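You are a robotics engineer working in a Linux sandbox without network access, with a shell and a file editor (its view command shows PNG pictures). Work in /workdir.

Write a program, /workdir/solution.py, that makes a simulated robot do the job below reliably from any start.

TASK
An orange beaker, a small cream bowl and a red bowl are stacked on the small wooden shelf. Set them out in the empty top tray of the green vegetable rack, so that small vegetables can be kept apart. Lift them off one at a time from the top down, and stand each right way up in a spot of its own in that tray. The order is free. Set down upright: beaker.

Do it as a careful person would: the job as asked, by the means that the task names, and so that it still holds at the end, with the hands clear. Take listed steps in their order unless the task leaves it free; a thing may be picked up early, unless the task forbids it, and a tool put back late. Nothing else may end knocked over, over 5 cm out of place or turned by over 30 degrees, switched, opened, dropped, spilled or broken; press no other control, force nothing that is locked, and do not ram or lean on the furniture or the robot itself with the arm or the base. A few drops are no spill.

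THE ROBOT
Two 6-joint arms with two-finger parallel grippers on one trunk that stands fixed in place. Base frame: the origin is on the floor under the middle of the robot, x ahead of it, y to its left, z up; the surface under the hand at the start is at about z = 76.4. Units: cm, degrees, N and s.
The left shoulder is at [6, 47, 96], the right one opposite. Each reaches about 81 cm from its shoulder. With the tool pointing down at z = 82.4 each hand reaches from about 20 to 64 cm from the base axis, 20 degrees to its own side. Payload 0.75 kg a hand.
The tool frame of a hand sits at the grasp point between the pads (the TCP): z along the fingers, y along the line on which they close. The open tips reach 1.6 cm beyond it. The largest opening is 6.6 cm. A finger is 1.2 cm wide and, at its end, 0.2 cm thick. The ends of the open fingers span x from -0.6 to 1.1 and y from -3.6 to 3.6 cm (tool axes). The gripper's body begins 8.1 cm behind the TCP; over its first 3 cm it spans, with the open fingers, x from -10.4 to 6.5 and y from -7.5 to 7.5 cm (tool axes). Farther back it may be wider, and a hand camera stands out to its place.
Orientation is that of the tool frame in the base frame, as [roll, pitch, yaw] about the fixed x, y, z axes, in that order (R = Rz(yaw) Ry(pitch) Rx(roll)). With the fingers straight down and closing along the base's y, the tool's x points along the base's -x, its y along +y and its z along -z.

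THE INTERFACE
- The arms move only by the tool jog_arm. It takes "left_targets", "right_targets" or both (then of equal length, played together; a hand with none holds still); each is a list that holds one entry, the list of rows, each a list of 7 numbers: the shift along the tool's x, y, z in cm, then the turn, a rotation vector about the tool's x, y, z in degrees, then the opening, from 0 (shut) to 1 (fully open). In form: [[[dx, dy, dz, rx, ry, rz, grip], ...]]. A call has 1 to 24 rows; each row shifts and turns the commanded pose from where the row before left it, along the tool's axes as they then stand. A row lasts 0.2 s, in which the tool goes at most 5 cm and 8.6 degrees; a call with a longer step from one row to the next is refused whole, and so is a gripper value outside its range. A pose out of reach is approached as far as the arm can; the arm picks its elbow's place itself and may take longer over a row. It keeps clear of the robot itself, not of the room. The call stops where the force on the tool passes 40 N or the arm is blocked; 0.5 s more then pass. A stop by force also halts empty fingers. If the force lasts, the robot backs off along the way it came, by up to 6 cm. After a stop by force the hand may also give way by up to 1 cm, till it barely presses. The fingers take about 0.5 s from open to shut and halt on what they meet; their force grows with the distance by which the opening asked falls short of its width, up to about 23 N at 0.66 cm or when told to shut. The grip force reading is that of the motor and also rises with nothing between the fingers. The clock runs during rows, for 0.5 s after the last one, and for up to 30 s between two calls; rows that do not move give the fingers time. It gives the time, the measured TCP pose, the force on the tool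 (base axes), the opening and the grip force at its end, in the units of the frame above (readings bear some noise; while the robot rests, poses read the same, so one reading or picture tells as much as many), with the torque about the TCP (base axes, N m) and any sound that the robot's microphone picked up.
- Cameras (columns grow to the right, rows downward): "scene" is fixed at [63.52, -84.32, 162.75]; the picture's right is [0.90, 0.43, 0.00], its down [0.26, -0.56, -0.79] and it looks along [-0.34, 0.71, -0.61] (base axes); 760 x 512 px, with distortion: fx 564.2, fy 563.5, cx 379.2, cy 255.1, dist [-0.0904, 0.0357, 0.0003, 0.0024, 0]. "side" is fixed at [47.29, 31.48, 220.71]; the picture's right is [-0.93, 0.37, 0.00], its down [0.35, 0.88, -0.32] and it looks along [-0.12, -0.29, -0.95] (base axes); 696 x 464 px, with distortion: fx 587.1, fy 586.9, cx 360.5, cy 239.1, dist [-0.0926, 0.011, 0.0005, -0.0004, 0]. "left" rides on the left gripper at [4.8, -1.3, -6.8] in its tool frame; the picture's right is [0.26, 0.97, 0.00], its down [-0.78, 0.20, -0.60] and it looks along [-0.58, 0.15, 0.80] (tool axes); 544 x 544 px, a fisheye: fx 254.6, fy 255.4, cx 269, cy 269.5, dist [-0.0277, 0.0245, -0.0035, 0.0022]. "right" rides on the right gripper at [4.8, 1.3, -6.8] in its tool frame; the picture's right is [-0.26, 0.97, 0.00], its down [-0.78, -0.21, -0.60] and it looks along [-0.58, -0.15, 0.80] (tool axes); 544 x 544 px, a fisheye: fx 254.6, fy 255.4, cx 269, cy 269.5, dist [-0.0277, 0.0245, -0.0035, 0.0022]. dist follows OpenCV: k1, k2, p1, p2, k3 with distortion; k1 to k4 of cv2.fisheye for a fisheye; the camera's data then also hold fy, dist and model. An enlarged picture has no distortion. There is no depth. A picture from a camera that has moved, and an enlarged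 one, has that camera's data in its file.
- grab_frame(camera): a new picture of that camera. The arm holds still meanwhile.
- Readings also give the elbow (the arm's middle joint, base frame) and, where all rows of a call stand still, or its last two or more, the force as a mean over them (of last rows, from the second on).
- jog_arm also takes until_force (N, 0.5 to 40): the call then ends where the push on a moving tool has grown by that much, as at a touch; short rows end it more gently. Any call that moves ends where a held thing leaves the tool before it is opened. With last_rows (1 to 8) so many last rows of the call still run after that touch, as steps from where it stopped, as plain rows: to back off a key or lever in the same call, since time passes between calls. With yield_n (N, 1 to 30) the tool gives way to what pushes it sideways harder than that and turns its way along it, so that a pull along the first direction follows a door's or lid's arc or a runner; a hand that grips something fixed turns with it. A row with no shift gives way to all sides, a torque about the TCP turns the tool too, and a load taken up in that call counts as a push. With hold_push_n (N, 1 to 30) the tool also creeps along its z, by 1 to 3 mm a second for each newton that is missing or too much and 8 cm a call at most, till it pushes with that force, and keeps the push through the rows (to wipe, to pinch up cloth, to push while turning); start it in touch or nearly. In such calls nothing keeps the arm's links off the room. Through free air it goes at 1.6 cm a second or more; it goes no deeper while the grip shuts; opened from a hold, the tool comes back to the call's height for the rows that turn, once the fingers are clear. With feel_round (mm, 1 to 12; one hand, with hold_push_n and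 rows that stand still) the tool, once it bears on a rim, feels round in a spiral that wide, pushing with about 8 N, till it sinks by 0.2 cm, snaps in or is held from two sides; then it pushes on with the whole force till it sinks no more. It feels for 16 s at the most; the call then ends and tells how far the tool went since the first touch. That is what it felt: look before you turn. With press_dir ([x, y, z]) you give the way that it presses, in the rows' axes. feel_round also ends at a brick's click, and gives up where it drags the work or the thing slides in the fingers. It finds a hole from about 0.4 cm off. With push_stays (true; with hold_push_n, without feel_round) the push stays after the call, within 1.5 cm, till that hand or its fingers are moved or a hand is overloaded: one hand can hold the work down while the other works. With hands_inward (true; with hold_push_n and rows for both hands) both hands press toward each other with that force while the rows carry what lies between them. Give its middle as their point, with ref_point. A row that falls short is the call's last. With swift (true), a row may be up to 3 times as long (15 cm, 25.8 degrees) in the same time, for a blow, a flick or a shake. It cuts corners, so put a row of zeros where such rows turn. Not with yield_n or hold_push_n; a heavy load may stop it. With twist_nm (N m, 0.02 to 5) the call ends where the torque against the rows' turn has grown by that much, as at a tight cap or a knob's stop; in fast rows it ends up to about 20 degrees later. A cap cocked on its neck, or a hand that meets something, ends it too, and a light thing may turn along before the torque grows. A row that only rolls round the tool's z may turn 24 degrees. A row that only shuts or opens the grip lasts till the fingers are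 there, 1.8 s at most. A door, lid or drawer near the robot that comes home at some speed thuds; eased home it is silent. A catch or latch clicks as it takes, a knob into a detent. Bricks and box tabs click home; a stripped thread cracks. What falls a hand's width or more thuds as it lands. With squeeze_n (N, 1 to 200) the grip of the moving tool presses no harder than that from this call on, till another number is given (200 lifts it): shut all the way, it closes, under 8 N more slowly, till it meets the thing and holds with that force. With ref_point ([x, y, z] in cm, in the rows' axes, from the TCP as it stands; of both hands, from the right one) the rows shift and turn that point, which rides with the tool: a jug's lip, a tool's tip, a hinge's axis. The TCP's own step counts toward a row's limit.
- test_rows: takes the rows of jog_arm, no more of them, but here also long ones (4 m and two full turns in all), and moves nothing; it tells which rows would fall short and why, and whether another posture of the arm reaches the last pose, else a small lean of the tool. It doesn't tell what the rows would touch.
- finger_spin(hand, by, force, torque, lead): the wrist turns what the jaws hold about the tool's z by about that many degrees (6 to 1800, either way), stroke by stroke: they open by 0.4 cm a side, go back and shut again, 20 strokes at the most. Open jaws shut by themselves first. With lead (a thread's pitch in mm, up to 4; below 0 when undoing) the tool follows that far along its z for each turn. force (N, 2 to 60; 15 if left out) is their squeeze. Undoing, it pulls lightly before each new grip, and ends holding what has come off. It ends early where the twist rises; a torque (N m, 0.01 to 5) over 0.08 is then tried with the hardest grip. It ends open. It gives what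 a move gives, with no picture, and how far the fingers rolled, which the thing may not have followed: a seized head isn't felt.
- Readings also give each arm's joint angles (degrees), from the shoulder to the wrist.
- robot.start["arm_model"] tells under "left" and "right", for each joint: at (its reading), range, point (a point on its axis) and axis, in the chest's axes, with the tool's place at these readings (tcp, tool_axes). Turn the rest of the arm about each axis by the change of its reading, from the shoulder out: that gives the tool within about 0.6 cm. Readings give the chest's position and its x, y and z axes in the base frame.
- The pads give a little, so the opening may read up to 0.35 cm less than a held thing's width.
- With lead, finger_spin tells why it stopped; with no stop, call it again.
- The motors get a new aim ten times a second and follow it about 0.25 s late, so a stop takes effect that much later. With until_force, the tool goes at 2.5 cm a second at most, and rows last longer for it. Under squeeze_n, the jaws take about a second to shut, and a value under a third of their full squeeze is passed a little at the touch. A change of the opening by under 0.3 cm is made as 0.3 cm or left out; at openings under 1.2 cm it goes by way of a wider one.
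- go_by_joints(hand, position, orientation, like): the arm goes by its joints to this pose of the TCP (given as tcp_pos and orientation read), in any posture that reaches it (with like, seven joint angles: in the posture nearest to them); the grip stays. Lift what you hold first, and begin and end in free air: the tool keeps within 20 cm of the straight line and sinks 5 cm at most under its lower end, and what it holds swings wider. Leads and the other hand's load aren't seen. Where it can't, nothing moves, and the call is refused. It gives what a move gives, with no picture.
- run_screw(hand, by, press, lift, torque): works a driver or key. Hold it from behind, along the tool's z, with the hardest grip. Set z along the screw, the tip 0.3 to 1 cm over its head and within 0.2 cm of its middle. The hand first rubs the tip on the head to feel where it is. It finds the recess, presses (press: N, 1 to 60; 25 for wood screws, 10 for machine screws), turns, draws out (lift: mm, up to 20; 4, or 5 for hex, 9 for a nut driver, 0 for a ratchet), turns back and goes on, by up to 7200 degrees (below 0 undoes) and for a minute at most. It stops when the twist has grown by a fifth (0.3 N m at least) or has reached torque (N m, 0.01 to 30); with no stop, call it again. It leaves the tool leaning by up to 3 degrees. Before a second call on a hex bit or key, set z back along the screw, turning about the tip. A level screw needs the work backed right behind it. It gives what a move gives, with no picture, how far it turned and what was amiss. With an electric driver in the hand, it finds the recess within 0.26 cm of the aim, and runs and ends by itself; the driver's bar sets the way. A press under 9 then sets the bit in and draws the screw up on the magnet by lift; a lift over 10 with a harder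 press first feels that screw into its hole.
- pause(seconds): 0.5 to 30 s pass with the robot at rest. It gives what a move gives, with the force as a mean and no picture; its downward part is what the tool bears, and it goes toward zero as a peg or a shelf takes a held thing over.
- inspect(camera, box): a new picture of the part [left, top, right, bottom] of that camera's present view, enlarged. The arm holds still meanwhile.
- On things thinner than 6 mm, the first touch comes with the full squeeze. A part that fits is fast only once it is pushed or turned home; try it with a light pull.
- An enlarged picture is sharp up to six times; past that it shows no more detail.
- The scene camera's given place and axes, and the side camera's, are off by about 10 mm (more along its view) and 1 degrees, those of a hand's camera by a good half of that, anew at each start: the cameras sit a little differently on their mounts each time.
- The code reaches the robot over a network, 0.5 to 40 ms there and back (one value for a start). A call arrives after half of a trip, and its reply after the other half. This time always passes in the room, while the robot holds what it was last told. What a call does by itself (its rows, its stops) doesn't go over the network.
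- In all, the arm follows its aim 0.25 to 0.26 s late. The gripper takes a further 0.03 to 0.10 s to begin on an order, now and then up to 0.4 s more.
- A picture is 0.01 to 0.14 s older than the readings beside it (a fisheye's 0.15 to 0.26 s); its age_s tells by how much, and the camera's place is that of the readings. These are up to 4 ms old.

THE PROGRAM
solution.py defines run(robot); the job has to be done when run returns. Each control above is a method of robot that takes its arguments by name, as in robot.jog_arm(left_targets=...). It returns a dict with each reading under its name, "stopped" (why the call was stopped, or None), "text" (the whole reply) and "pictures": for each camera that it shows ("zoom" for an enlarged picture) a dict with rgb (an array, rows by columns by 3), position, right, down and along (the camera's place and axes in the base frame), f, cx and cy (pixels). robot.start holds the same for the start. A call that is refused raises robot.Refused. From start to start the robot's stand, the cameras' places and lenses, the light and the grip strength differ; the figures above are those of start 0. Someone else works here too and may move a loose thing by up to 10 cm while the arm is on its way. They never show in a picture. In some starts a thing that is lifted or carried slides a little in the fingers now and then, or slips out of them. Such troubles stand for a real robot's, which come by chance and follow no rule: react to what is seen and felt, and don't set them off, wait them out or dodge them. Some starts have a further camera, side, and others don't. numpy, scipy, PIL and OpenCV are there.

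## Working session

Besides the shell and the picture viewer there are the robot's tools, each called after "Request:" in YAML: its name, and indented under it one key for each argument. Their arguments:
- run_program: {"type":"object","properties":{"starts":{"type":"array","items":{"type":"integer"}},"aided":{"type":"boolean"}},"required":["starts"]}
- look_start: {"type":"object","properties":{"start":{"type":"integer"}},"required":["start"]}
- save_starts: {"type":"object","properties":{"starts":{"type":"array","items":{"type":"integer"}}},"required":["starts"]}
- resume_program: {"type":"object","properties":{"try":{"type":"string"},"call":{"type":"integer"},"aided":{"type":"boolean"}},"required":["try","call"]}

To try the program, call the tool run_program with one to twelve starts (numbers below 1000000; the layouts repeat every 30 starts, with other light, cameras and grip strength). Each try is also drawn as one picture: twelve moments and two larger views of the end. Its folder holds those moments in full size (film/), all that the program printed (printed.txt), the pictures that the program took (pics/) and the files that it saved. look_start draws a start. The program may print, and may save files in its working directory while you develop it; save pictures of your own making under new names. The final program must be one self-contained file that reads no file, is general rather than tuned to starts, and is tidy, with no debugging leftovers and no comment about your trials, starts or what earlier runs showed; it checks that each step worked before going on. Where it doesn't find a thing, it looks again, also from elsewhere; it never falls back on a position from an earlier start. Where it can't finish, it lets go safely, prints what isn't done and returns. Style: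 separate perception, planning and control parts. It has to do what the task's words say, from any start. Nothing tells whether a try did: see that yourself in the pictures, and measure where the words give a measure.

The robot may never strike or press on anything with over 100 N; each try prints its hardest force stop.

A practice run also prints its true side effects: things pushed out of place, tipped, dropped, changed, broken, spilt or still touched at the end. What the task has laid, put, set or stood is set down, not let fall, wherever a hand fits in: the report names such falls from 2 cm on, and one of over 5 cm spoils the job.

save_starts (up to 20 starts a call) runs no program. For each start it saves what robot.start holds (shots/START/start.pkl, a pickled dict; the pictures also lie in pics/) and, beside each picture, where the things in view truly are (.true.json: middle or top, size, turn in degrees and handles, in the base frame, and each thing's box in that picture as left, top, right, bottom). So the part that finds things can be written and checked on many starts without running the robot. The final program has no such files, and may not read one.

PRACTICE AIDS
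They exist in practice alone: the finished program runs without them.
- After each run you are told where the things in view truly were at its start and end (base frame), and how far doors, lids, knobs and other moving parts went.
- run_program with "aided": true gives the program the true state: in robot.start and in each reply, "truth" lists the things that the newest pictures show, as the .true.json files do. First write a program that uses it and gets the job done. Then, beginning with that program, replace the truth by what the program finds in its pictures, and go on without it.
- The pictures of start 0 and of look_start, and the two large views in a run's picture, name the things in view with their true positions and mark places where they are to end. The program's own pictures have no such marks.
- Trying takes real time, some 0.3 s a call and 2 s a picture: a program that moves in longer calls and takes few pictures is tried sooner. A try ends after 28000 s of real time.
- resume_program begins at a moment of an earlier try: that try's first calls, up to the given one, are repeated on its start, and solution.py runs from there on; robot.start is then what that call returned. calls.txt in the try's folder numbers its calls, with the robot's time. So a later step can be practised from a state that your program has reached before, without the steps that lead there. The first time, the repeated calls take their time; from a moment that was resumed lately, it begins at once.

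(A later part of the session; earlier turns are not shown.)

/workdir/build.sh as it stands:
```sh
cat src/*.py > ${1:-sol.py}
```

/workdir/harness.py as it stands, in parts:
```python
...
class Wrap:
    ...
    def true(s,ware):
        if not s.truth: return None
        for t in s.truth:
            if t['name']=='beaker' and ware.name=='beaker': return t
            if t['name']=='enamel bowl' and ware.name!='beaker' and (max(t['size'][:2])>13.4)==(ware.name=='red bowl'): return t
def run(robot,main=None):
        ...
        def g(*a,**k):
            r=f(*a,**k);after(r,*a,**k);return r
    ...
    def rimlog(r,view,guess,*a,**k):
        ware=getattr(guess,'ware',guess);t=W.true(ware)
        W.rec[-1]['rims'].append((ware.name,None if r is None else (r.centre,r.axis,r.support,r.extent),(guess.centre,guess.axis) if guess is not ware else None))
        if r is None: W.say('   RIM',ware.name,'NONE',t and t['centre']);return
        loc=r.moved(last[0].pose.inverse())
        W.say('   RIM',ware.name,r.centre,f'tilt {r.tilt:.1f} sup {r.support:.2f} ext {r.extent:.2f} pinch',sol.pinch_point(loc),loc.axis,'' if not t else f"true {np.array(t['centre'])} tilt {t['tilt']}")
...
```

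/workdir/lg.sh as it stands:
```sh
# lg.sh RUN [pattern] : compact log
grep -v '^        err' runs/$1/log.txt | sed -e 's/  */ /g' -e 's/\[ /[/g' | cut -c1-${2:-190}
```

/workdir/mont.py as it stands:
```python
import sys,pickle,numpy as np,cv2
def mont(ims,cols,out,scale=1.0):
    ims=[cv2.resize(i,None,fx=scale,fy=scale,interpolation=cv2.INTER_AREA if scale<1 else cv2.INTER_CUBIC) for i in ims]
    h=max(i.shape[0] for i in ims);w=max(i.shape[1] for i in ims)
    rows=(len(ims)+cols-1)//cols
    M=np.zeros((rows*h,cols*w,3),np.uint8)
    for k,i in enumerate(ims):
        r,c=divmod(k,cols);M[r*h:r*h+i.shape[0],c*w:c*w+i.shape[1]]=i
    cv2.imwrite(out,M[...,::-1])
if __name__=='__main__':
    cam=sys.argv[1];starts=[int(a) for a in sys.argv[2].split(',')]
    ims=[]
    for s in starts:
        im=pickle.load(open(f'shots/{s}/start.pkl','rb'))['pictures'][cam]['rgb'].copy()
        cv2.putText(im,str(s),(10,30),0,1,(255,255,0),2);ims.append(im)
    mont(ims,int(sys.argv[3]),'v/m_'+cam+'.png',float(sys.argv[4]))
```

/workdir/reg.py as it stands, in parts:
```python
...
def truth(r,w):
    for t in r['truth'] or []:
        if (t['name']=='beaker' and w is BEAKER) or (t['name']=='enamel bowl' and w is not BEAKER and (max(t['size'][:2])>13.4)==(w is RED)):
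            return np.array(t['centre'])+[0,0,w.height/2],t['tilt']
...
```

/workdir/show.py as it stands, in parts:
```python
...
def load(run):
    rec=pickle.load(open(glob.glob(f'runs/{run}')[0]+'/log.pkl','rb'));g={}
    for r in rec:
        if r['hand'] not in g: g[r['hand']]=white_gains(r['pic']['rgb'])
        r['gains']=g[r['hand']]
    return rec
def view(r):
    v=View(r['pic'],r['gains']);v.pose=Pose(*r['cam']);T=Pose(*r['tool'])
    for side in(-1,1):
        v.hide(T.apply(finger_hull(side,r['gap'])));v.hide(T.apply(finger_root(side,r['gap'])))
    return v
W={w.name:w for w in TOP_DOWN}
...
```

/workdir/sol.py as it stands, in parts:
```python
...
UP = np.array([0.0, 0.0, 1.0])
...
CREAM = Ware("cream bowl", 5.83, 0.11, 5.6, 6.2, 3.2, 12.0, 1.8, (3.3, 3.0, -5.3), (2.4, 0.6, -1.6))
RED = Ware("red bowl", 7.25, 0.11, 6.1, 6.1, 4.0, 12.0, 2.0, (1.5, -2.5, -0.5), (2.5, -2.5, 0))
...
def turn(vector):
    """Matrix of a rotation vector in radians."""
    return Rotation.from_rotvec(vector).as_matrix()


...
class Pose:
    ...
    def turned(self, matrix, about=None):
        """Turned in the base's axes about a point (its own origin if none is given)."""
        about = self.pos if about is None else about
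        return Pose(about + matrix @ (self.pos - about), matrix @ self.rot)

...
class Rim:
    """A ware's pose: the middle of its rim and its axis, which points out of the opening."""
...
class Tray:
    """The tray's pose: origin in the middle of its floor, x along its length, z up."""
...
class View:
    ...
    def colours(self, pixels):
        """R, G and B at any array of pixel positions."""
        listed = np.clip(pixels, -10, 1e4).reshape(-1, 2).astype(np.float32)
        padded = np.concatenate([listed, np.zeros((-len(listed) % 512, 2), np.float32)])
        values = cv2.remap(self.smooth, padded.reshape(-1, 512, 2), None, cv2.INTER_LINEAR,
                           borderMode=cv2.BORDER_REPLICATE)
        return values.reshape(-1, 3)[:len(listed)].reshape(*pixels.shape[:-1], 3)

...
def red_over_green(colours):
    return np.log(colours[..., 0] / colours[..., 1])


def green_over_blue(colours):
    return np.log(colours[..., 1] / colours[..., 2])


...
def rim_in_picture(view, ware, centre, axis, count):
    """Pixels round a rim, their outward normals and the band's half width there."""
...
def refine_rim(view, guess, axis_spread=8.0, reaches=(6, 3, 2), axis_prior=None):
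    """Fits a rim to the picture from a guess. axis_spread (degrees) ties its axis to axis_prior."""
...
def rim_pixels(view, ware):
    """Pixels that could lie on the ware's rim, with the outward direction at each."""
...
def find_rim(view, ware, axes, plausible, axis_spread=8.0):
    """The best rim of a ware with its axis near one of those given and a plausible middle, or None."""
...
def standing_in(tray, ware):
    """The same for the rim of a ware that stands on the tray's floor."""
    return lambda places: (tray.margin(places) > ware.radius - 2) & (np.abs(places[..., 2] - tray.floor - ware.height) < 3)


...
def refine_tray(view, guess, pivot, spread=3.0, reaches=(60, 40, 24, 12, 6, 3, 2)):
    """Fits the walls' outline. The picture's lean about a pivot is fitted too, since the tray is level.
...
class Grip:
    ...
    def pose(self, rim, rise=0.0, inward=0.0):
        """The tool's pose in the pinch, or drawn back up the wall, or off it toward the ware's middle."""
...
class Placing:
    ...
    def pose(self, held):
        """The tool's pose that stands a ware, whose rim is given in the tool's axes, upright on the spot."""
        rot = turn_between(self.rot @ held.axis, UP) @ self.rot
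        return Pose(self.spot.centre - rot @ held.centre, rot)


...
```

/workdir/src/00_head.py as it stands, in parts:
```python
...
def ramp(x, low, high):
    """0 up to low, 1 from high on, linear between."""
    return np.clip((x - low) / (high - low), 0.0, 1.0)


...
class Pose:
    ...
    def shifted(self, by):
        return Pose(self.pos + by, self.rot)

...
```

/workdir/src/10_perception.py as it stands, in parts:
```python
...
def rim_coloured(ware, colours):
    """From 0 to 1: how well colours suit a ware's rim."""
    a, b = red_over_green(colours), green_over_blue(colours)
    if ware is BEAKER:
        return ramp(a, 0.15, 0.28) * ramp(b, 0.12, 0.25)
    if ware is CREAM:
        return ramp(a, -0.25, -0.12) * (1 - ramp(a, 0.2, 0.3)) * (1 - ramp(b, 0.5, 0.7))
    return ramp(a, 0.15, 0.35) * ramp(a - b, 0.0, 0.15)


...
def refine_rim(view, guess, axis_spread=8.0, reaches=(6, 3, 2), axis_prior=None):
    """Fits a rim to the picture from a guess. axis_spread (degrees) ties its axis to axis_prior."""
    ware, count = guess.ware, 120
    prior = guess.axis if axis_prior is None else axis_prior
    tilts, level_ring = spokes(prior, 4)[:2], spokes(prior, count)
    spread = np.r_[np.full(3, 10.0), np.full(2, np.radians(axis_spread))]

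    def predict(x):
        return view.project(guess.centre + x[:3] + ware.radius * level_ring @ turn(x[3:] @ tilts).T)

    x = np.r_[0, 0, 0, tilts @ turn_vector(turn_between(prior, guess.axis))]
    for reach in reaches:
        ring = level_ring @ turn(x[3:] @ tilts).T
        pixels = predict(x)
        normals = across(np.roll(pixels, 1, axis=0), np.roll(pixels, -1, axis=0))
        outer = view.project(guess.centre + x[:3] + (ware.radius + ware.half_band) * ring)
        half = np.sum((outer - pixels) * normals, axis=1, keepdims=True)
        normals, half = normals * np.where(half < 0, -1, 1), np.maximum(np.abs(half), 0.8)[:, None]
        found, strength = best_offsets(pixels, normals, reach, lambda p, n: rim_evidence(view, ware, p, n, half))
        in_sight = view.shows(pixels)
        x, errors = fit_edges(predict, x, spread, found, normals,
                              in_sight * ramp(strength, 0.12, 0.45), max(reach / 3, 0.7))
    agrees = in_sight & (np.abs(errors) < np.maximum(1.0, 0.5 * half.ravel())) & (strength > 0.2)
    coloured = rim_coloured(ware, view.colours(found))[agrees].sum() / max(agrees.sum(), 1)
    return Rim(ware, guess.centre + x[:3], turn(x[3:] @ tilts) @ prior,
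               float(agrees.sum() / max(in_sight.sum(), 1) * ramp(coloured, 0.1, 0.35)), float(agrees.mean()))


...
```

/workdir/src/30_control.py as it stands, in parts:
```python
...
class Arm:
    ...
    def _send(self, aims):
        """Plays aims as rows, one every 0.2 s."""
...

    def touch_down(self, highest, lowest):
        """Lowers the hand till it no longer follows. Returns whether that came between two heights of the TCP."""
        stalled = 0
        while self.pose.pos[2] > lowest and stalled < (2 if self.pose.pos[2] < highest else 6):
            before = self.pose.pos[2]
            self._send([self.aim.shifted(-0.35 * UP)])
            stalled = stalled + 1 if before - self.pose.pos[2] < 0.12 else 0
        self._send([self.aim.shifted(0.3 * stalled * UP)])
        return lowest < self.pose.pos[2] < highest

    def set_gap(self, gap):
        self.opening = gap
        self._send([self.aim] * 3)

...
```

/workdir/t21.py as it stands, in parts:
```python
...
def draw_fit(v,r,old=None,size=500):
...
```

```bash
cd /workdir && sh lg.sh 012_start0 | grep -v grab_frame | head -24 | cut -c1-160; echo ...; sh lg.sh 012_start0 | sed -n '/PLAN red/,$p' | grep -v -e grab_frame | sed -n '14,62p' | cut -c1-160; echo ...;  sh lg.sh 012_start0 | tail -22 | grep -v grab_frame| cut -c1-160
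```

```text
 #3 t2 right rows 6 p [39.98 -28.97 108.98] gap 6.6 gf 0.0 F [-1.3 0.3 4.6] 
 TRAY [41.76 -30.93 76.39] 87.9 [-0.45 4.17 0. ] 116.8
 RIM beaker NONE [39.0, 13.0, 92.9]
 RIM cream bowl NONE [39.0, 13.0, 90.0]
 RIM red bowl NONE [39.0, 13.0, 89.5]
 #5 t5 left rows 5 p [36.38 10.88 110.4 ] gap 6.6 gf 0.1 F [12.6 -21.5 11.2] 
 RIM beaker [38.06 12.9 97.85] tilt 4.0 sup 0.96 ext 0.96 pinch [-0.36 -1.25 12.99] [-0.3 0.07 -0.95] true [39. 13. 92.9] tilt 0
 RIM cream bowl [37.96 12.88 92.45] tilt 3.9 sup 1.00 ext 0.66 pinch [-1.96 -1.33 19.19] [-0.3 0.06 -0.95] true [39. 13. 90.] tilt 0
 RIM red bowl [37.9 12.86 92.5 ] tilt 3.4 sup 1.00 ext 0.80 pinch [-3.2 -1.84 19.53] [-0.3 0.05 -0.95] true [39. 13. 89.5] tilt 0
PLAN beaker Grip(hand='left', azimuth=150, lean=20)
 #7 t12 left rows 24 p [34.11 14.9 104.6 ] gap 2.24 gf 0.0 F [-8.8 14.2 -5.6] 
 #8 t13 left rows 3 p [34.84 14.14 104.1 ] gap 2.24 gf 0.0 F [0.3 0.7 5.1] 
 RIM beaker [38.31 13.38 97.71] tilt 2.3 sup 0.95 ext 0.77 pinch [0.42 -0.06 7.01] [0.38 0.07 -0.92] true [39. 13. 92.9] tilt 0
 #10 t15 left rows 5 p [34.77 14.79 100.1 ] gap 2.24 gf 0.0 F [10.8 -17. 3.3] 
 RIM beaker [38.42 13.63 97.88] tilt 3.5 sup 0.85 ext 0.63 pinch [0.35 0.23 2.26] [0.34 0.13 -0.93] true [39. 13. 92.9] tilt 0
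 #12 t16 left rows 2 p [35.09 14.99 100.76] gap 2.24 gf 0.1 F [-8.5 12.4 -6.9] 
 RIM beaker [38.45 13.55 98.17] tilt 3.4 sup 0.91 ext 0.68 pinch [0.35 0.12 2.63] [0.33 0.12 -0.94] true [39. 13. 92.9] tilt 0
 #14 t17 left rows 2 p [35.11 14.95 101.04] gap 2.24 gf 0.0 F [-7.5 12.7 -5. ] 
 #15 t18 left rows 5 p [35.15 14.85 99.46] gap 2.24 gf 0.0 F [1.3 -1.7 7.4] 
 #16 t20 left rows 5 p [35.1 14.82 97.73] gap 2.24 gf 0.1 F [1.4 -1.8 6.5] 
 RIM beaker [38.54 13.7 97.85] tilt 3.2 sup 0.86 ext 0.59 pinch [0.51 0.15 -0.17] [0.3 0.13 -0.95] true [39. 13. 92.9] tilt 0
 #18 t21 left rows 3 p [35.11 14.83 97.71] gap 0.34 gf 23.0 F [-1.5 1.8 4.4] 
 RIM beaker [38.38 13.9 97.8 ] tilt 1.7 sup 0.80 ext 0.39 pinch [0.4 -0.08 -0.05] [0.33 0.08 -0.94] true [38.8 13.1 93. ] tilt 2
 #20 t24 left rows 11 p [35.11 14.85 104.48] gap 0.34 gf 23.1 F [0.7 0.2 -8.3] 
...
 RIM red bowl [38.81 14.28 93.04] tilt 5.2 sup 0.98 ext 0.53 pinch [0.33 0.09 0.17] [0.34 -0.2 -0.92] true [39.2 13.2 89.6] tilt 1
 #136 t160 right rows 5 p [37.68 7.25 94.55] gap 0.41 gf 23.2 F [-2.2 -4.7 -10.6] 
 RIM red bowl [38.62 14.41 94.62] tilt 2.9 sup 1.00 ext 0.53 pinch [0.41 0.03 0.27] [0.32 -0.26 -0.91] true [39. 13. 91.2] tilt 3
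PUT (array([42.36, -16.31, 82.43]), 0.92)
 #138 t166 right rows 23 p [35.64 -23.93 92.05] gap 0.41 gf 23.5 F [10.3 11.6 -1.4] 
 RIM red bowl [39.71 -18.33 92.39] tilt 0.3 sup 1.00 ext 0.52 pinch [0.42 0.17 -0.32] [0.32 -0.29 -0.9 ] true [40.3 -19.3 88.5] tilt 4
 TRAY [41.8 -31.3 76.82] 89.7 [-2.43 1.82 0. ] 24.0
 #140 t168 right rows 10 p [37.79 -22.28 84.97] gap 0.41 gf 22.9 F [-8.8 -9.9 2.1] 
 RIM red bowl [41.97 -16.67 85.09] tilt 1.2 sup 1.00 ext 0.52 pinch [0.42 0.14 -0.22] [0.32 -0.29 -0.9 ] true [42.7 -17.9 81.3] tilt 5
 #142 t169 right rows 3 p [37.83 -21.83 84.49] gap 0.41 gf 23.1 F [3.8 2.2 5.7] 
 #143 t170 right rows 1 p [37.78 -21.85 84.22] gap 0.41 gf 23.0 F [3.8 3.2 5.4] 
 #144 t171 right rows 1 p [37.83 -21.84 83.82] gap 0.41 gf 23.2 F [3.3 3.2 5.5] 
 #145 t172 right rows 1 p [37.81 -21.83 83.46] gap 0.41 gf 22.8 F [3. 3.2 5.9] 
 #146 t172 right rows 1 p [37.78 -21.86 83.1 ] gap 0.41 gf 23.1 F [3.2 3.3 4.7] 
 #147 t173 right rows 1 p [37.83 -21.81 82.8 ] gap 0.41 gf 22.5 F [1.4 1.4 6.6] 
 #148 t174 right rows 1 p [37.85 -21.78 82.55] gap 0.41 gf 23.1 F [2.3 2.4 6.4] 
 #149 t174 right rows 1 p [37.94 -21.72 82.34] gap 0.41 gf 22.6 F [0.9 1.2 9.3] 
 #150 t175 right rows 1 p [38.01 -21.63 82.29] gap 0.41 gf 23.0 F [-0.6 0.2 13. ] 
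 #151 t176 right rows 1 p [38.09 -21.59 82.1 ] gap 0.44 gf 22.5 F [-1.3 -0.3 16.1] 
 #152 t177 right rows 1 p [38.16 -21.56 81.89] gap 0.48 gf 23.4 F [-0.9 0.3 15.1] 
 #153 t177 right rows 1 p [38.27 -21.45 81.69] gap 0.51 gf 22.2 F [-1.7 0.3 17. ] 
 #154 t178 right rows 1 p [38.34 -21.41 81.56] gap 0.54 gf 23.3 F [-2.7 0.3 19.7] 
 #155 t179 right rows 1 p [38.4 -21.38 81.36] gap 0.58 gf 23.1 F [-2.5 -1.1 20.2] 
 #156 t180 right rows 1 p [38.47 -21.42 80.98] gap 0.71 gf 22.9 F [-2. -1.2 19.8] 
 #157 t180 right rows 1 p [38.45 -21.51 80.42] gap 0.95 gf 23.2 F [-1.3 -1.2 16.9] 
 #158 t181 right rows 1 p [38.48 -21.48 80.15] gap 1.05 gf 22.6 F [0.1 1.4 17.1] 
 #159 t182 right rows 1 p [38.49 -21.54 79.73] gap 1.22 gf 22.8 F [-1.5 -0.6 18. ] 
 #160 t182 right rows 1 p [38.49 -21.52 79.71] gap 1.26 gf 23.1 F [-1.6 -2.1 17.5] 
PRINT Trouble: the red bowl does not meet the tray's floor
 #161 t185 right rows 10 p [38.48 -21.32 85.71] gap 0.41 gf 23.1 F [-2.3 -1.6 -10.8] 
 RIM red bowl [42.56 -15.79 86.56] tilt 3.6 sup 1.00 ext 0.52 pinch [0.52 0.18 -0.36] [0.34 -0.28 -0.9 ] true [43.6 -16.8 82.7] tilt 1
PUT (array([41.89, -16.3 , 82.92]), 0.94)
 #163 t186 right rows 2 p [37.95 -22.09 85.19] gap 0.41 gf 23.4 F [-6.6 -8.8 1.2] 
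 RIM red bowl [42.08 -16.55 85.64] tilt 0.3 sup 1.00 ext 0.52 pinch [0.52 0.18 -0.39] [0.34 -0.28 -0.9 ] true [43. -17.7 81.9] tilt 4
 TRAY [41.68 -30.38 76.7 ] 91.2 [-3.94 1.05 0. ] 29.6
 #165 t187 right rows 3 p [37.22 -21.08 85.18] gap 0.41 gf 23.0 F [-8.1 -11. -0.1] 
 RIM red bowl [41.33 -15.56 85.59] tilt 0.6 sup 1.00 ext 0.52 pinch [0.52 0.17 -0.38] [0.34 -0.28 -0.9 ] true [42.3 -16.8 81.8] tilt 5
 #167 t189 right rows 4 p [37.3 -20.85 84.36] gap 0.41 gf 23.2 F [1. 2.9 4.8] 
 #168 t189 right rows 1 p [37.34 -20.8 84.06] gap 0.41 gf 23.2 F [3.2 3.2 5. ] 
 #169 t190 right rows 1 p [37.31 -20.85 83.67] gap 0.41 gf 22.7 F [2.9 3.4 5.5] 
 #170 t191 right rows 1 p [37.35 -20.79 83.28] gap 0.41 gf 23.0 F [2.5 3. 5.1] 
 #171 t192 right rows 1 p [37.33 -20.83 82.97] gap 0.41 gf 23.0 F [3.1 3.6 4.1] 
 #172 t192 right rows 1 p [37.37 -20.79 82.7 ] gap 0.41 gf 22.5 F [3. 3. 6.6] 
 #173 t193 right rows 1 p [37.38 -20.79 82.44] gap 0.41 gf 23.4 F [2.1 2.3 6.8] 
 #174 t194 right rows 1 p [37.37 -20.8 82.16] gap 0.41 gf 23.3 F [1.7 2.3 8.1] 
 #175 t194 right rows 1 p [37.48 -20.73 82.09] gap 0.41 gf 22.4 F [-1.2 -0.9 12.3] 
 #176 t195 right rows 1 p [37.55 -20.7 81.94] gap 0.41 gf 22.6 F [-1.5 -1.2 14.5] 
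 #177 t196 right rows 1 p [37.62 -20.66 81.69] gap 0.44 gf 22.5 F [-2.5 -2.2 16.2] 
 #178 t196 right rows 1 p [37.71 -20.55 81.58] gap 0.48 gf 22.4 F [-3.6 -0.4 17.7] 
...
 RIM red bowl [43.03 -13.97 83.16] tilt 4.2 sup 1.00 ext 0.69 pinch [0.25 1.25 2.97] [0.36 -0.22 -0.91] true [43.9 -15.2 79.4] tilt 0
 #237 t242 right rows 3 p [38.32 -18.95 85.64] gap 2.18 gf 0.0 F [0.7 -0.4 -10.4] 
 #238 t244 right rows 7 p [38.22 -18.95 91.7 ] gap 2.18 gf 0.0 F [-1.2 -2. -9.5] 
 #239 t249 right rows 24 p [40.53 -27.94 106.11] gap 6.6 gf 0.0 F [-1. -0.3 -9.4] 
 #240 t251 right rows 7 p [41.13 -30.29 109.76] gap 6.6 gf 0.0 F [-1.1 0.5 -9.6] 
 TRAY [41.74 -31.2 76.56] 87.8 [-0.72 4.23 0. ] 119.2
 RIM beaker [41.69 -49.75 86.48] tilt 1.7 sup 1.00 ext 1.00 pinch [1.62 -15.93 23.41] [-0.12 0.03 -0.99] true [42.7 -49.8 81.4] tilt 0
 RIM cream bowl [42.6 -32.77 81.92] tilt 1.2 sup 1.00 ext 1.00 pinch [-0.94 2.72 28.26] [-0.12 0.02 -0.99] true [42.9 -32.8 79.2] tilt 0
 RIM red bowl NONE [43.9, -15.2, 79.4]
 #242 t255 left rows 16 p [37.74 12.44 110.65] gap 6.56 gf 0.0 F [2.1 -3.7 6.9] 
 RIM red bowl NONE [43.9, -15.2, 79.4]
 #244 t260 left rows 19 p [35.24 15.87 111.07] gap 6.56 gf 0.2 F [12. -12.8 8.8] 
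 RIM red bowl NONE [43.9, -15.2, 79.4]
 #246 t263 left rows 12 p [34.05 12.43 110.66] gap 6.56 gf 0.0 F [-9. 16. -10.8] 
 RIM red bowl NONE [43.9, -15.2, 79.4]
PRINT Not done: red bowl not standing in the tray.
mounts [('left', array([0.65, -0.19, 0.22]), 0.94), ('right', array([0.55, 0.4 , -0.39]), 0.98)] real s 297
```

```bash
cd /workdir && sh lg.sh 012_start0 | grep -v grab_frame | grep -B14 -A12 "been moved" | cut -c1-150; python3 show.py 012_start0 241,243, 1.2
```

```text
 #35 t40 left rows 1 p [37.95 -7.68 86.44] gap 0.31 gf 22.7 F [5.1 -9. 9.2] 
 #36 t40 left rows 1 p [37.96 -7.67 86.43] gap 0.31 gf 23.0 F [6.9 -10.9 6.1] 
 RIM beaker [37.7 -10.87 86.87] tilt 0.9 sup 0.98 ext 0.47 pinch [0.48 -0.13 -0.24] [0.32 0.13 -0.94] true [37.6 -11.7 81.5] tilt 2
 #38 t42 left rows 3 p [37.88 -7.46 86.12] gap 2.21 gf 0.0 F [3.2 -6.7 5. ] 
 RIM beaker [38.04 -11.08 86.76] tilt 2.0 sup 0.95 ext 0.65 pinch [0.49 0.27 -0.52] [0.35 0.14 -0.93] true [37.8 -11.8 81.4] tilt 0
 #40 t44 left rows 8 p [37.94 -7.59 90.91] gap 2.21 gf 0.1 F [8.8 -14.7 -3. ] 
 RIM beaker [37.74 -11.3 86.8 ] tilt 2.1 sup 1.00 ext 0.78 pinch [0.5 -0.18 4.6 ] [0.35 0.13 -0.93] true [37.8 -11.8 81.4] tilt 0
PLAN beaker Grip(hand='right', azimuth=165, lean=0)
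 #42 t50 left rows 24 p [18.66 23.72 114.05] gap 6.56 gf 0.0 F [4.6 -11.3 7. ] 
 #43 t52 left rows 3 p [17.08 26.44 115.9 ] gap 6.56 gf 0.0 F [6. -10. 8.3] 
 #44 t55 right rows 15 p [34.57 -10.06 92.95] gap 2.18 gf 0.1 F [-10.7 -14.8 -3.2] 
 RIM beaker [37.7 -10.88 86.49] tilt 3.7 sup 1.00 ext 0.84 pinch [0.56 0.71 6.62] [0.03 -0.02 -1. ] true [38.7 -15. 81.4] tilt 0
 #46 t57 right rows 5 p [34.06 -9.32 89.32] gap 2.18 gf 0.1 F [3.3 3.8 5.9] 
 RIM beaker [39.71 -19.41 86.4 ] tilt 3.9 sup 1.00 ext 0.68 pinch [5.86 -5.21 3.48] [0.02 -0.09 -1. ] true [40.4 -20.4 81.4] tilt 0
PRINT Trouble: the beaker has been moved
 #48 t61 right rows 15 p [40.48 -30.31 109.1 ] gap 6.56 gf 0.1 F [-0.9 0.6 -8.5] 
 TRAY [41.63 -30.96 76.55] 87.6 [-0.29 4.39 0. ] 116.8
 RIM beaker [40.65 -20.1 86.19] tilt 1.0 sup 1.00 ext 1.00 pinch [1.78 6.47 23.01] [-0.1 -0. -0.99] true [40.4 -20.4 81.4] tilt 0
 RIM cream bowl NONE [39.0, 13.0, 90.0]
 RIM red bowl NONE [39.0, 13.0, 89.5]
 #50 t65 left rows 17 p [37.89 12.59 110.61] gap 6.56 gf 0.1 F [-16.5 17.3 -12. ] 
 RIM cream bowl [38.37 12.74 92.81] tilt 4.2 sup 1.00 ext 1.00 pinch [-2.2 -4.5 17.64] [0.06 -0.01 -1. ] true [39. 13. 90.] tilt 0
 RIM red bowl [38.42 12.82 92.9 ] tilt 3.2 sup 1.00 ext 1.00 pinch [-3.68 -5.2 17.65] [0.04 -0.03 -1. ] true [39. 13. 89.5] tilt 0
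PLAN beaker Grip(hand='right', azimuth=135, lean=0)
 #52 t70 left rows 16 p [17.37 26.25 116. ] gap 6.56 gf 0.1 F [7. -9.5 10.7] 
 #53 t73 right rows 10 p [38.46 -17.22 92.26] gap 2.24 gf 0.0 F [-11.8 -11.8 -2.3] 
 RIM beaker [40.43 -19.52 86.45] tilt 3.4 sup 1.00 ext 0.84 pinch [0.46 0.94 5.9 ] [0.05 -0.04 -1. ] true [40.4 -20.4 81.4] tilt 0
```

View /workdir/v/a.png

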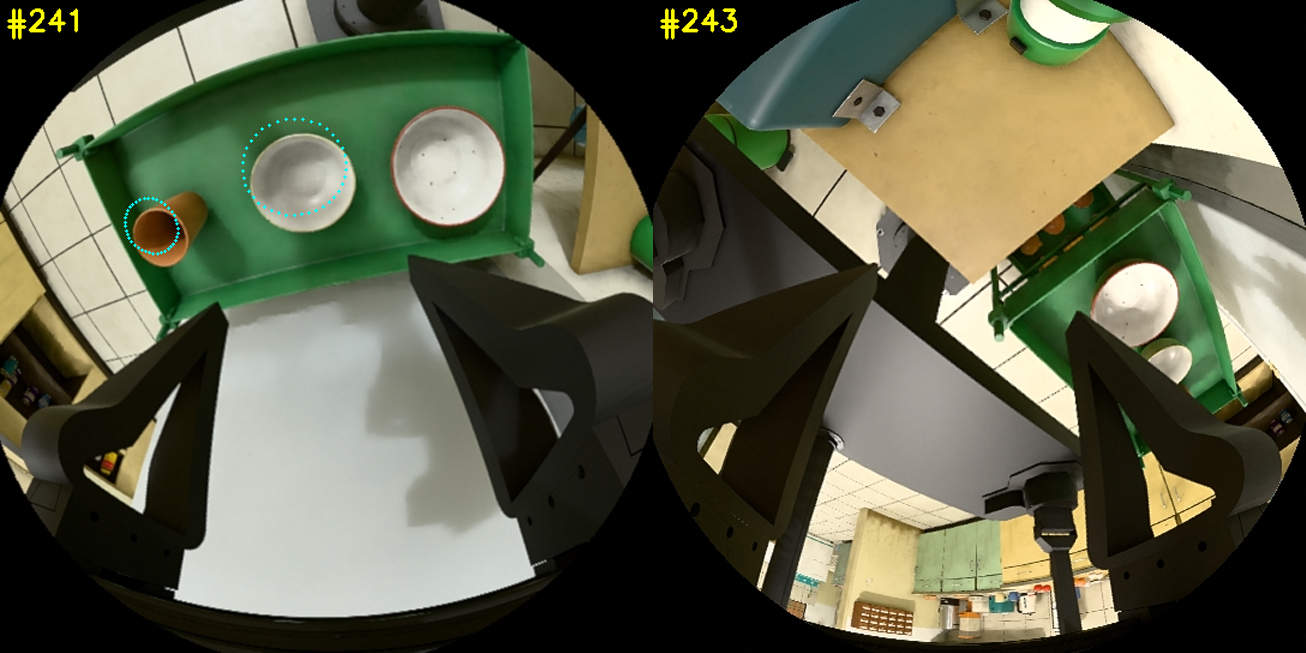

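```bash
cd /workdir && python3 - <<'EOF'
s=open('harness.py').read()
s=s.replace("""        ware=getattr(guess,'ware',guess);t=W.true(ware)
""","""        ware=getattr(guess,'ware',guess);t=W.true(ware);W.rec[-1]['cam']=(view.pose.pos,view.pose.rot)
""")
open('harness.py','w').write(s)
EOF
cat > t24.py <<'EOF'
from show import *
import sol
np.set_printoptions(precision=2,suppress=True,linewidth=200)
for run in ('012_start0','012_start4','012_start8'):
  for r in load(run)[::-1]:
    if r['hand']=='right' and len(r['rims'])==3: break
  v=view(r);T=Pose(*r['tool'])
  tray=Tray(Pose(np.array([42,{'0':-31,'4':-21,'8':-26}[run[-1]],76.4]),turn(np.pi/2*UP)))
  tray,lev,_=refine_tray(v,tray,T.pos);v.pose=v.pose.turned(lev,T.pos)
  from reg import truth
  for w in (RED,CREAM):
    px,out=rim_pixels(v,w)
    f=refine_rim(v,Rim(w,truth(r,w)[0],UP),6,(14,10,6,3,2));g=find_rim(v,w,[UP],standing_in(tray,w))
    print(run,w.name,len(px),f.centre,f.support,f.extent,g and g.support)
    p,n,h=rim_in_picture(v,w,f.centre,f.axis,60)
    for o in (-2,-1,-.5,0,.5,1):
        c=v.colours(p+o*n);a=red_over_green(c);b=green_over_blue(c);print('   ',o,'a',np.percentile(a,[10,35,50,65,90]),'a-b',np.percentile(a-b,[10,35,50,65,90]))
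EOF
python3 t24.py
```

```text
012_start0 red bowl 151 [ 44.29 -15.39  82.59] 0.5854113260904948 1.0 0.593157450358073
    -2 a [0.09 0.1  0.11 0.11 0.12] a-b [0.03 0.05 0.06 0.07 0.09]
    -1 a [0.14 0.17 0.18 0.19 0.21] a-b [0.03 0.07 0.09 0.11 0.13]
    -0.5 a [0.12 0.19 0.22 0.24 0.27] a-b [-0.07  0.05  0.1   0.12  0.15]
    0 a [0.04 0.19 0.24 0.26 0.29] a-b [-0.25 -0.03  0.06  0.09  0.12]
    0.5 a [-0.09  0.15  0.2   0.25  0.28] a-b [-0.52 -0.21 -0.05 -0.    0.06]
    1 a [-0.27  0.02  0.12  0.17  0.21] a-b [-0.75 -0.44 -0.25 -0.16 -0.05]
012_start0 cream bowl 4064 [ 42.59 -32.78  81.9 ] 1.0 1.0 1.0
    -2 a [0.03 0.04 0.04 0.04 0.05] a-b [-0.08 -0.06 -0.03 -0.03 -0.02]
    -1 a [0.03 0.03 0.04 0.04 0.05] a-b [-0.12 -0.09 -0.06 -0.06 -0.04]
    -0.5 a [0.01 0.02 0.03 0.03 0.04] a-b [-0.14 -0.12 -0.09 -0.08 -0.06]
    0 a [-0.01  0.    0.01  0.02  0.04] a-b [-0.18 -0.15 -0.14 -0.12 -0.09]
    0.5 a [-0.05 -0.03 -0.02 -0.01  0.02] a-b [-0.25 -0.21 -0.2  -0.18 -0.15]
    1 a [-0.1  -0.08 -0.07 -0.05 -0.01] a-b [-0.35 -0.3  -0.29 -0.27 -0.22]
012_start4 red bowl 194 [42.05 -5.6  82.33] 1.0 1.0 1.0
    -2 a [0.07 0.08 0.09 0.1  0.13] a-b [0.03 0.05 0.05 0.06 0.07]
    -1 a [0.15 0.17 0.19 0.21 0.26] a-b [0.06 0.08 0.12 0.13 0.16]
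    -0.5 a [0.17 0.21 0.25 0.27 0.33] a-b [-0.    0.08  0.14  0.15  0.19]
    0 a [0.1  0.23 0.28 0.32 0.36] a-b [-0.15  0.03  0.09  0.14  0.17]
    0.5 a [-0.02  0.19  0.25  0.31  0.35] a-b [-0.38 -0.11 -0.02  0.03  0.1 ]
    1 a [-0.2   0.1   0.18  0.21  0.28] a-b [-0.66 -0.38 -0.2  -0.14 -0.  ]
012_start4 cream bowl 3003 [ 42.93 -22.64  81.84] 1.0 1.0 1.0
    -2 a [0.02 0.03 0.03 0.04 0.04] a-b [-0.08 -0.06 -0.03 -0.03 -0.01]
    -1 a [0.02 0.03 0.03 0.04 0.04] a-b [-0.12 -0.09 -0.07 -0.05 -0.04]
    -0.5 a [0.01 0.02 0.03 0.03 0.04] a-b [-0.14 -0.12 -0.1  -0.08 -0.06]
    0 a [-0.01  0.01  0.01  0.02  0.03] a-b [-0.17 -0.15 -0.14 -0.12 -0.09]
    0.5 a [-0.05 -0.03 -0.02 -0.01  0.02] a-b [-0.23 -0.21 -0.19 -0.17 -0.14]
    1 a [-0.1  -0.07 -0.07 -0.05 -0.02] a-b [-0.33 -0.3  -0.28 -0.26 -0.22]
012_start8 red bowl 170 [ 41.77 -10.16  82.51] 1.0 1.0 1.0
    -2 a [0.09 0.11 0.11 0.12 0.15] a-b [0.04 0.06 0.07 0.08 0.09]
    -1 a [0.16 0.18 0.2  0.21 0.29] a-b [0.07 0.1  0.11 0.12 0.16]
    -0.5 a [0.18 0.22 0.23 0.26 0.34] a-b [0.05 0.1  0.12 0.14 0.17]
    0 a [0.16 0.21 0.27 0.3  0.38] a-b [-0.06  0.03  0.1   0.11  0.16]
    0.5 a [0.08 0.18 0.26 0.29 0.35] a-b [-0.27 -0.1  -0.03  0.03  0.09]
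    1 a [-0.07  0.1   0.18  0.22  0.28] a-b [-0.56 -0.34 -0.21 -0.13 -0.01]
012_start8 cream bowl 2455 [ 42.85 -26.19  81.89] 1.0 1.0 1.0
    -2 a [0.04 0.04 0.04 0.05 0.05] a-b [-0.08 -0.06 -0.05 -0.03 -0.01]
    -1 a [0.04 0.04 0.04 0.05 0.05] a-b [-0.11 -0.09 -0.08 -0.06 -0.03]
    -0.5 a [0.02 0.03 0.04 0.04 0.05] a-b [-0.13 -0.12 -0.11 -0.08 -0.05]
    0 a [0.   0.02 0.02 0.03 0.04] a-b [-0.17 -0.15 -0.14 -0.12 -0.07]
    0.5 a [-0.03 -0.01 -0.01  0.01  0.03] a-b [-0.24 -0.21 -0.19 -0.17 -0.11]
    1 a [-0.08 -0.06 -0.05 -0.03  0.01] a-b [-0.34 -0.3  -0.27 -0.26 -0.17]
```

```bash
cd /workdir && python3 - <<'EOF'
s=open('src/10_perception.py').read()
s=s.replace('''(1 - ramp(b, 0.5, 0.7))
    return ramp(a, 0.15, 0.35) * ramp(a - b, 0.0, 0.15)''','''(1 - ramp(b, 0.5, 0.7)) * (1 - ramp(a - b, 0.0, 0.08))
    return ramp(a, 0.1, 0.2) * ramp(a - b, -0.05, 0.05)''')
s=s.replace("rim_coloured(ware, view.colours(found))[agrees]","rim_coloured(ware, view.colours(found - 0.5 * normals))[agrees]")
open('src/10_perception.py','w').write(s)
s=open('src/30_control.py').read()
a=s.index('    def touch_down');b=s.index('    def set_gap')
s=s[:a]+'''    def touch_down(self, highest, lowest):
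        """Lowers the hand till it falls behind its aim. Returns whether that came between two heights of the TCP."""
        lag, play = 0.0, 1.5
        while lag < play and self.pose.pos[2] > lowest:
            before = self.pose.pos[2]
            self._send([self.aim.shifted(-0.35 * UP)])
            short = self.pose.pos[2] - before + 0.35
            lag, play = (0.0, 0.4) if short < 0.09 else (lag + short, play)
        self._send([self.aim.shifted(lag * UP)])
        return lowest < self.pose.pos[2] < highest

'''+s[b:]
open('src/30_control.py','w').write(s)
EOF
sh build.sh; cat > fp.py <<'EOF'
"""fp.py RUNGLOB [every]: false rims with high support anywhere at tray or shelf heights"""
from reg import *
def one(d):
    cv2.setNumThreads(1);out=[];rec=load(d[5:]);last={}
    for i,r in enumerate(rec):
        for w in TOP_DOWN:
            t=truth(r,w)
            if t: last[w]=t[0]
        if i%EV: continue
        v=view(r)
        for w in TOP_DOWN:
            P=lambda c:(abs(c[...,0]-42)<16)&(((abs(c[...,2]-76.4-w.height)<3)&(c[...,1]<5))|((abs(c[...,2]-86.5-w.stack_height)<6)&(c[...,1]>-5)))
            f=find_rim(v,w,[UP],P,6.0)
            if f and f.support>.45 and f.extent>.15 and w in last and np.linalg.norm(f.centre-last[w])>3.5: out.append((d[5:],r['n'],w.name,f.centre,last[w],round(f.tilt),round(f.support,2),round(f.extent,2)))
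    return out
if __name__=='__main__':
    EV=int(sys.argv[2]) if len(sys.argv)>2 else 1
    ds=[d for g in sys.argv[1].split(',') for d in sorted(glob.glob('runs/'+g)) if os.path.exists(d+'/log.pkl')]
    for x in sum(Pool(2).map(one,ds),[]): print(*x)
EOF
python3 reg.py '012*' ; python3 fp.py '012*' 2
```

```text
beaker 74 best support pct [0.77 0.82 0.94 0.98] scratch [0.77 0.81 0.94 0.98] extent [0.38 0.41 0.62] | absent 3 [0 0 0]
    012_start0 49 [1.   1.   1.76] [1.   1.   1.75]
    012_start0 241 [1.   1.   1.76] [1.   1.   1.75]
    012_start4 85 [1.   1.   1.98] [1.   1.   1.98]
    012_start4 154 [1.   1.   1.97] [1.   1.   1.97]
    012_start4 176 [1.   1.   2.02] [1.   1.   2.02]
    012_start8 86 [1.   1.   0.98] [1.   1.   0.98]
    012_start8 152 [1. 1. 1.] [1. 1. 1.]
    012_start8 173 [1. 1. 1.] [1. 1. 1.]
cream bowl 60 best support pct [0.56 0.66 0.97 1.  ] scratch [0.56 0.66 0.96 1.  ] extent [0.31 0.4  0.64] | absent 4 [0.27 0.34 0.35 0.41]
    012_start0 6 [0.5  0.5  2.73] [0.67 0.67 0.01]
    012_start0 98 [0.54 0.26 1.77] [0.56 0.31 1.08]
    012_start0 101 [0.58 0.31 0.02] [0.58 0.32 0.09]
    012_start0 103 [0.73 0.42 0.06] [0.73 0.42 0.02]
    012_start0 118 [0.58 0.35 2.37] [0.59 0.4  4.77]
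    012_start0 241 [1.   1.   2.09] [1.   1.   2.09]
    012_start4 6 [0.37 0.37 4.31] [0.67 0.67 0.  ]
    012_start4 154 [1.   1.   2.33] [1.   1.   2.33]
    012_start4 176 [1.  1.  2.4] [1.  1.  2.4]
    012_start8 6 [0.16 0.16 6.92] [0.67 0.67 0.01]
    012_start8 152 [1. 1. 1.] [1. 1. 1.]
    012_start8 173 [1.   1.   0.99] [1. 1. 1.]
red bowl 46 best support pct [0.79 0.85 0.98 1.  ] scratch [0.79 0.85 0.98 1.  ] extent [0.33 0.4  0.61] | absent 7 [0.   0.   0.   0.41]
    012_start0 241 [0.97 0.97 2.45] [0.98 0.98 2.45]
    012_start4 176 [0.99 0.99 2.36] [0.99 0.99 2.36]
    012_start8 173 [1.   1.   1.08] [1.   1.   1.08]
012_start0 4 red bowl [  54.53 -135.18   79.94] [39.   13.   92.55] 8 0.64 0.31
012_start0 22 cream bowl [ 32.46 -64.9   81.46] [39.  13.  92.8] 13 0.48 0.48
012_start0 22 red bowl [  53.94 -132.3    81.15] [39.   13.   92.55] 6 0.6 0.29
012_start0 45 beaker [ 37.71 -10.88  86.49] [ 38.7 -15.   86.4] 4 1.0 0.84
012_start0 49 cream bowl [49.33 -4.84 90.75] [39.  13.  92.8] 17 0.48 0.42
012_start0 64 cream bowl [43.57  1.79 84.05] [39.  13.  92.8] 5 0.54 0.17
012_start0 68 cream bowl [49.4   3.17 83.07] [39.  13.  92.8] 4 0.55 0.38
012_start0 84 beaker [33.98  9.09 98.  ] [ 42.7 -49.8  86.4] 3 0.48 0.42
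012_start0 90 beaker [33.47  9.44 95.76] [ 42.7 -49.8  86.4] 3 0.53 0.38
012_start0 126 cream bowl [28.74  6.51 98.02] [ 42.9 -32.8  82. ] 13 0.69 0.18
012_start0 162 red bowl [ 46.71 -12.56  85.02] [ 43.6  -16.8   85.75] 8 0.62 0.4
012_start4 36 cream bowl [41.9  -3.29 93.5 ] [39.  23.  92.8] 3 0.46 0.18
012_start4 36 red bowl [ 47.25 -66.88  79.75] [39.   23.   92.55] 2 0.77 0.33
012_start4 41 red bowl [36.74 33.03 91.86] [39.   23.   92.55] 9 0.72 0.47
012_start4 68 cream bowl [35.75 41.54 87.59] [39.  23.  92.8] 6 0.84 0.84
012_start4 68 red bowl [36.83 17.87 90.07] [39.   23.   92.55] 4 0.76 0.76
012_start4 82 beaker [34.14 23.29 95.43] [ 42.7 -38.5  86.4] 4 0.49 0.21
012_start8 44 cream bowl [  46.32 -221.5    80.01] [39.  18.  92.8] 20 0.8 0.8
012_start8 72 cream bowl [ 49.45 -61.05  79.08] [39.  18.  92.8] 2 0.62 0.17
012_start8 91 beaker [ 46.75 -56.12  84.95] [ 43.1 -42.6  86.4] 8 0.85 0.85
012_start8 109 beaker [31.84 -4.96 93.07] [ 43.1 -42.6  86.4] 9 0.58 0.18
012_start8 109 red bowl [46.6  29.82 91.93] [38.9  18.   92.55] 4 0.99 0.66
```

```bash
cd /workdir && cat > t25.py <<'EOF'
from t21 import *
ims=[]
for spec in sys.argv[1:]:
    run,n,k=spec.split(':');r=[r for r in load(run) if r['n']==int(n)][0];v=view(r);w=TOP_DOWN[int(k)]
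    P=lambda c:(abs(c[...,0]-42)<16)&(((abs(c[...,2]-76.4-w.height)<3)&(c[...,1]<5))|((abs(c[...,2]-86.5-w.stack_height)<6)&(c[...,1]>-5)))
    f=find_rim(v,w,[UP],P,6.0);im=draw_fit(v,f,None,380);cv2.putText(im,f'{n} {w.name} {f.support:.2f}',(3,18),0,.6,(255,255,0),2);ims.append(im)
mont(ims,4,'v/a.png',1.0)
EOF
python3 t25.py 012_start4:68:1 012_start4:68:2 012_start8:91:0 012_start8:109:2 012_start4:41:2 012_start4:36:2 012_start0:162:2 012_start0:98:1 012_start0:101:1 012_start0:118:1 012_start0:6:1 012_start0:126:1
```

```text
Traceback (most recent call last):
  File "/workdir/t25.py", line 6, in <module>
    f=find_rim(v,w,[UP],P,6.0);im=draw_fit(v,f,None,380);cv2.putText(im,f'{n} {w.name} {f.support:.2f}',(3,18),0,.6,(255,255,0),2);ims.append(im)
                                  ~~~~~~~~^^^^^^^^^^^^^^
  File "/workdir/t21.py", line 5, in draw_fit
    count=120;px,nrm,half=rim_in_picture(v,r.ware,r.centre,r.axis,count)
                                           ^^^^^^
AttributeError: 'NoneType' object has no attribute 'ware'
```

View /workdir/v/a.png

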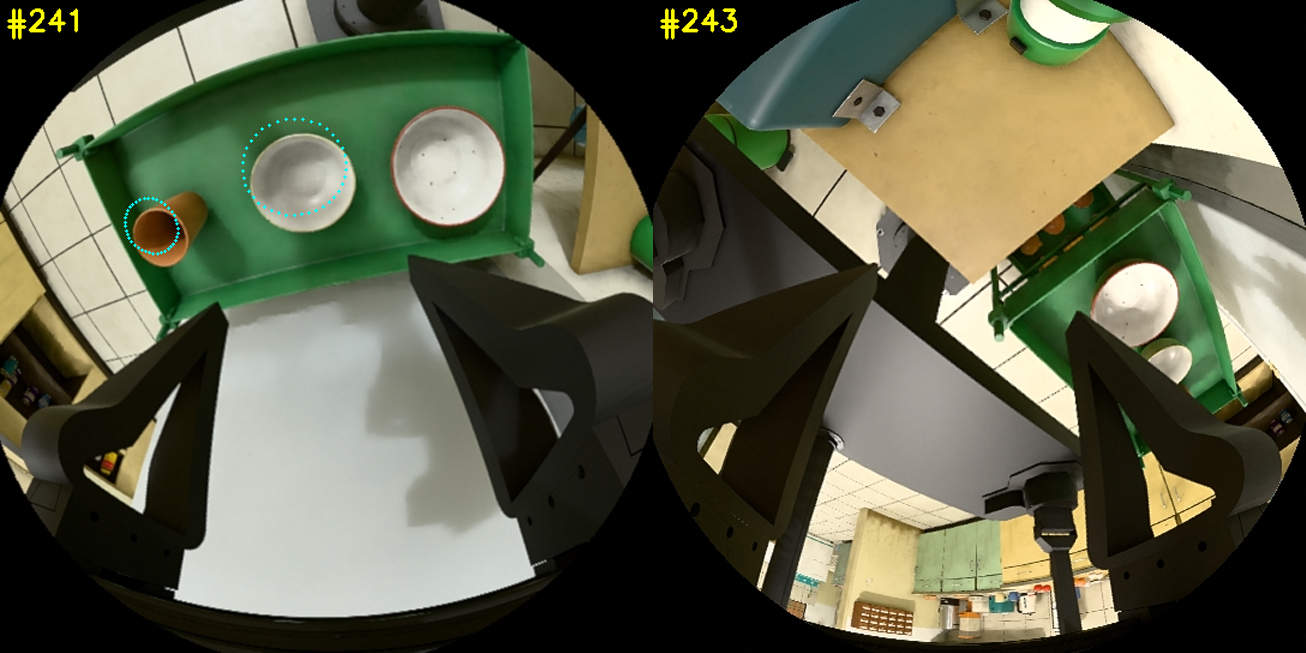

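```bash
cd /workdir && sed -i 's/    f=find_rim(v,w,\[UP\],P,6.0);im=/    f=find_rim(v,w,[UP],P,6.0) or Rim(w,*[x for x in r["rims"] if x[0]==w.name][0][1][:2]);im=/' t25.py && python3 t25.py 012_start4:68:1 012_start4:68:2 012_start8:91:0 012_start8:109:2 012_start4:41:2 012_start4:36:2 012_start0:162:2 012_start0:98:1 012_start0:101:1 012_start0:118:1 012_start0:6:1 012_start0:126:1
```

```text
(no output)
```

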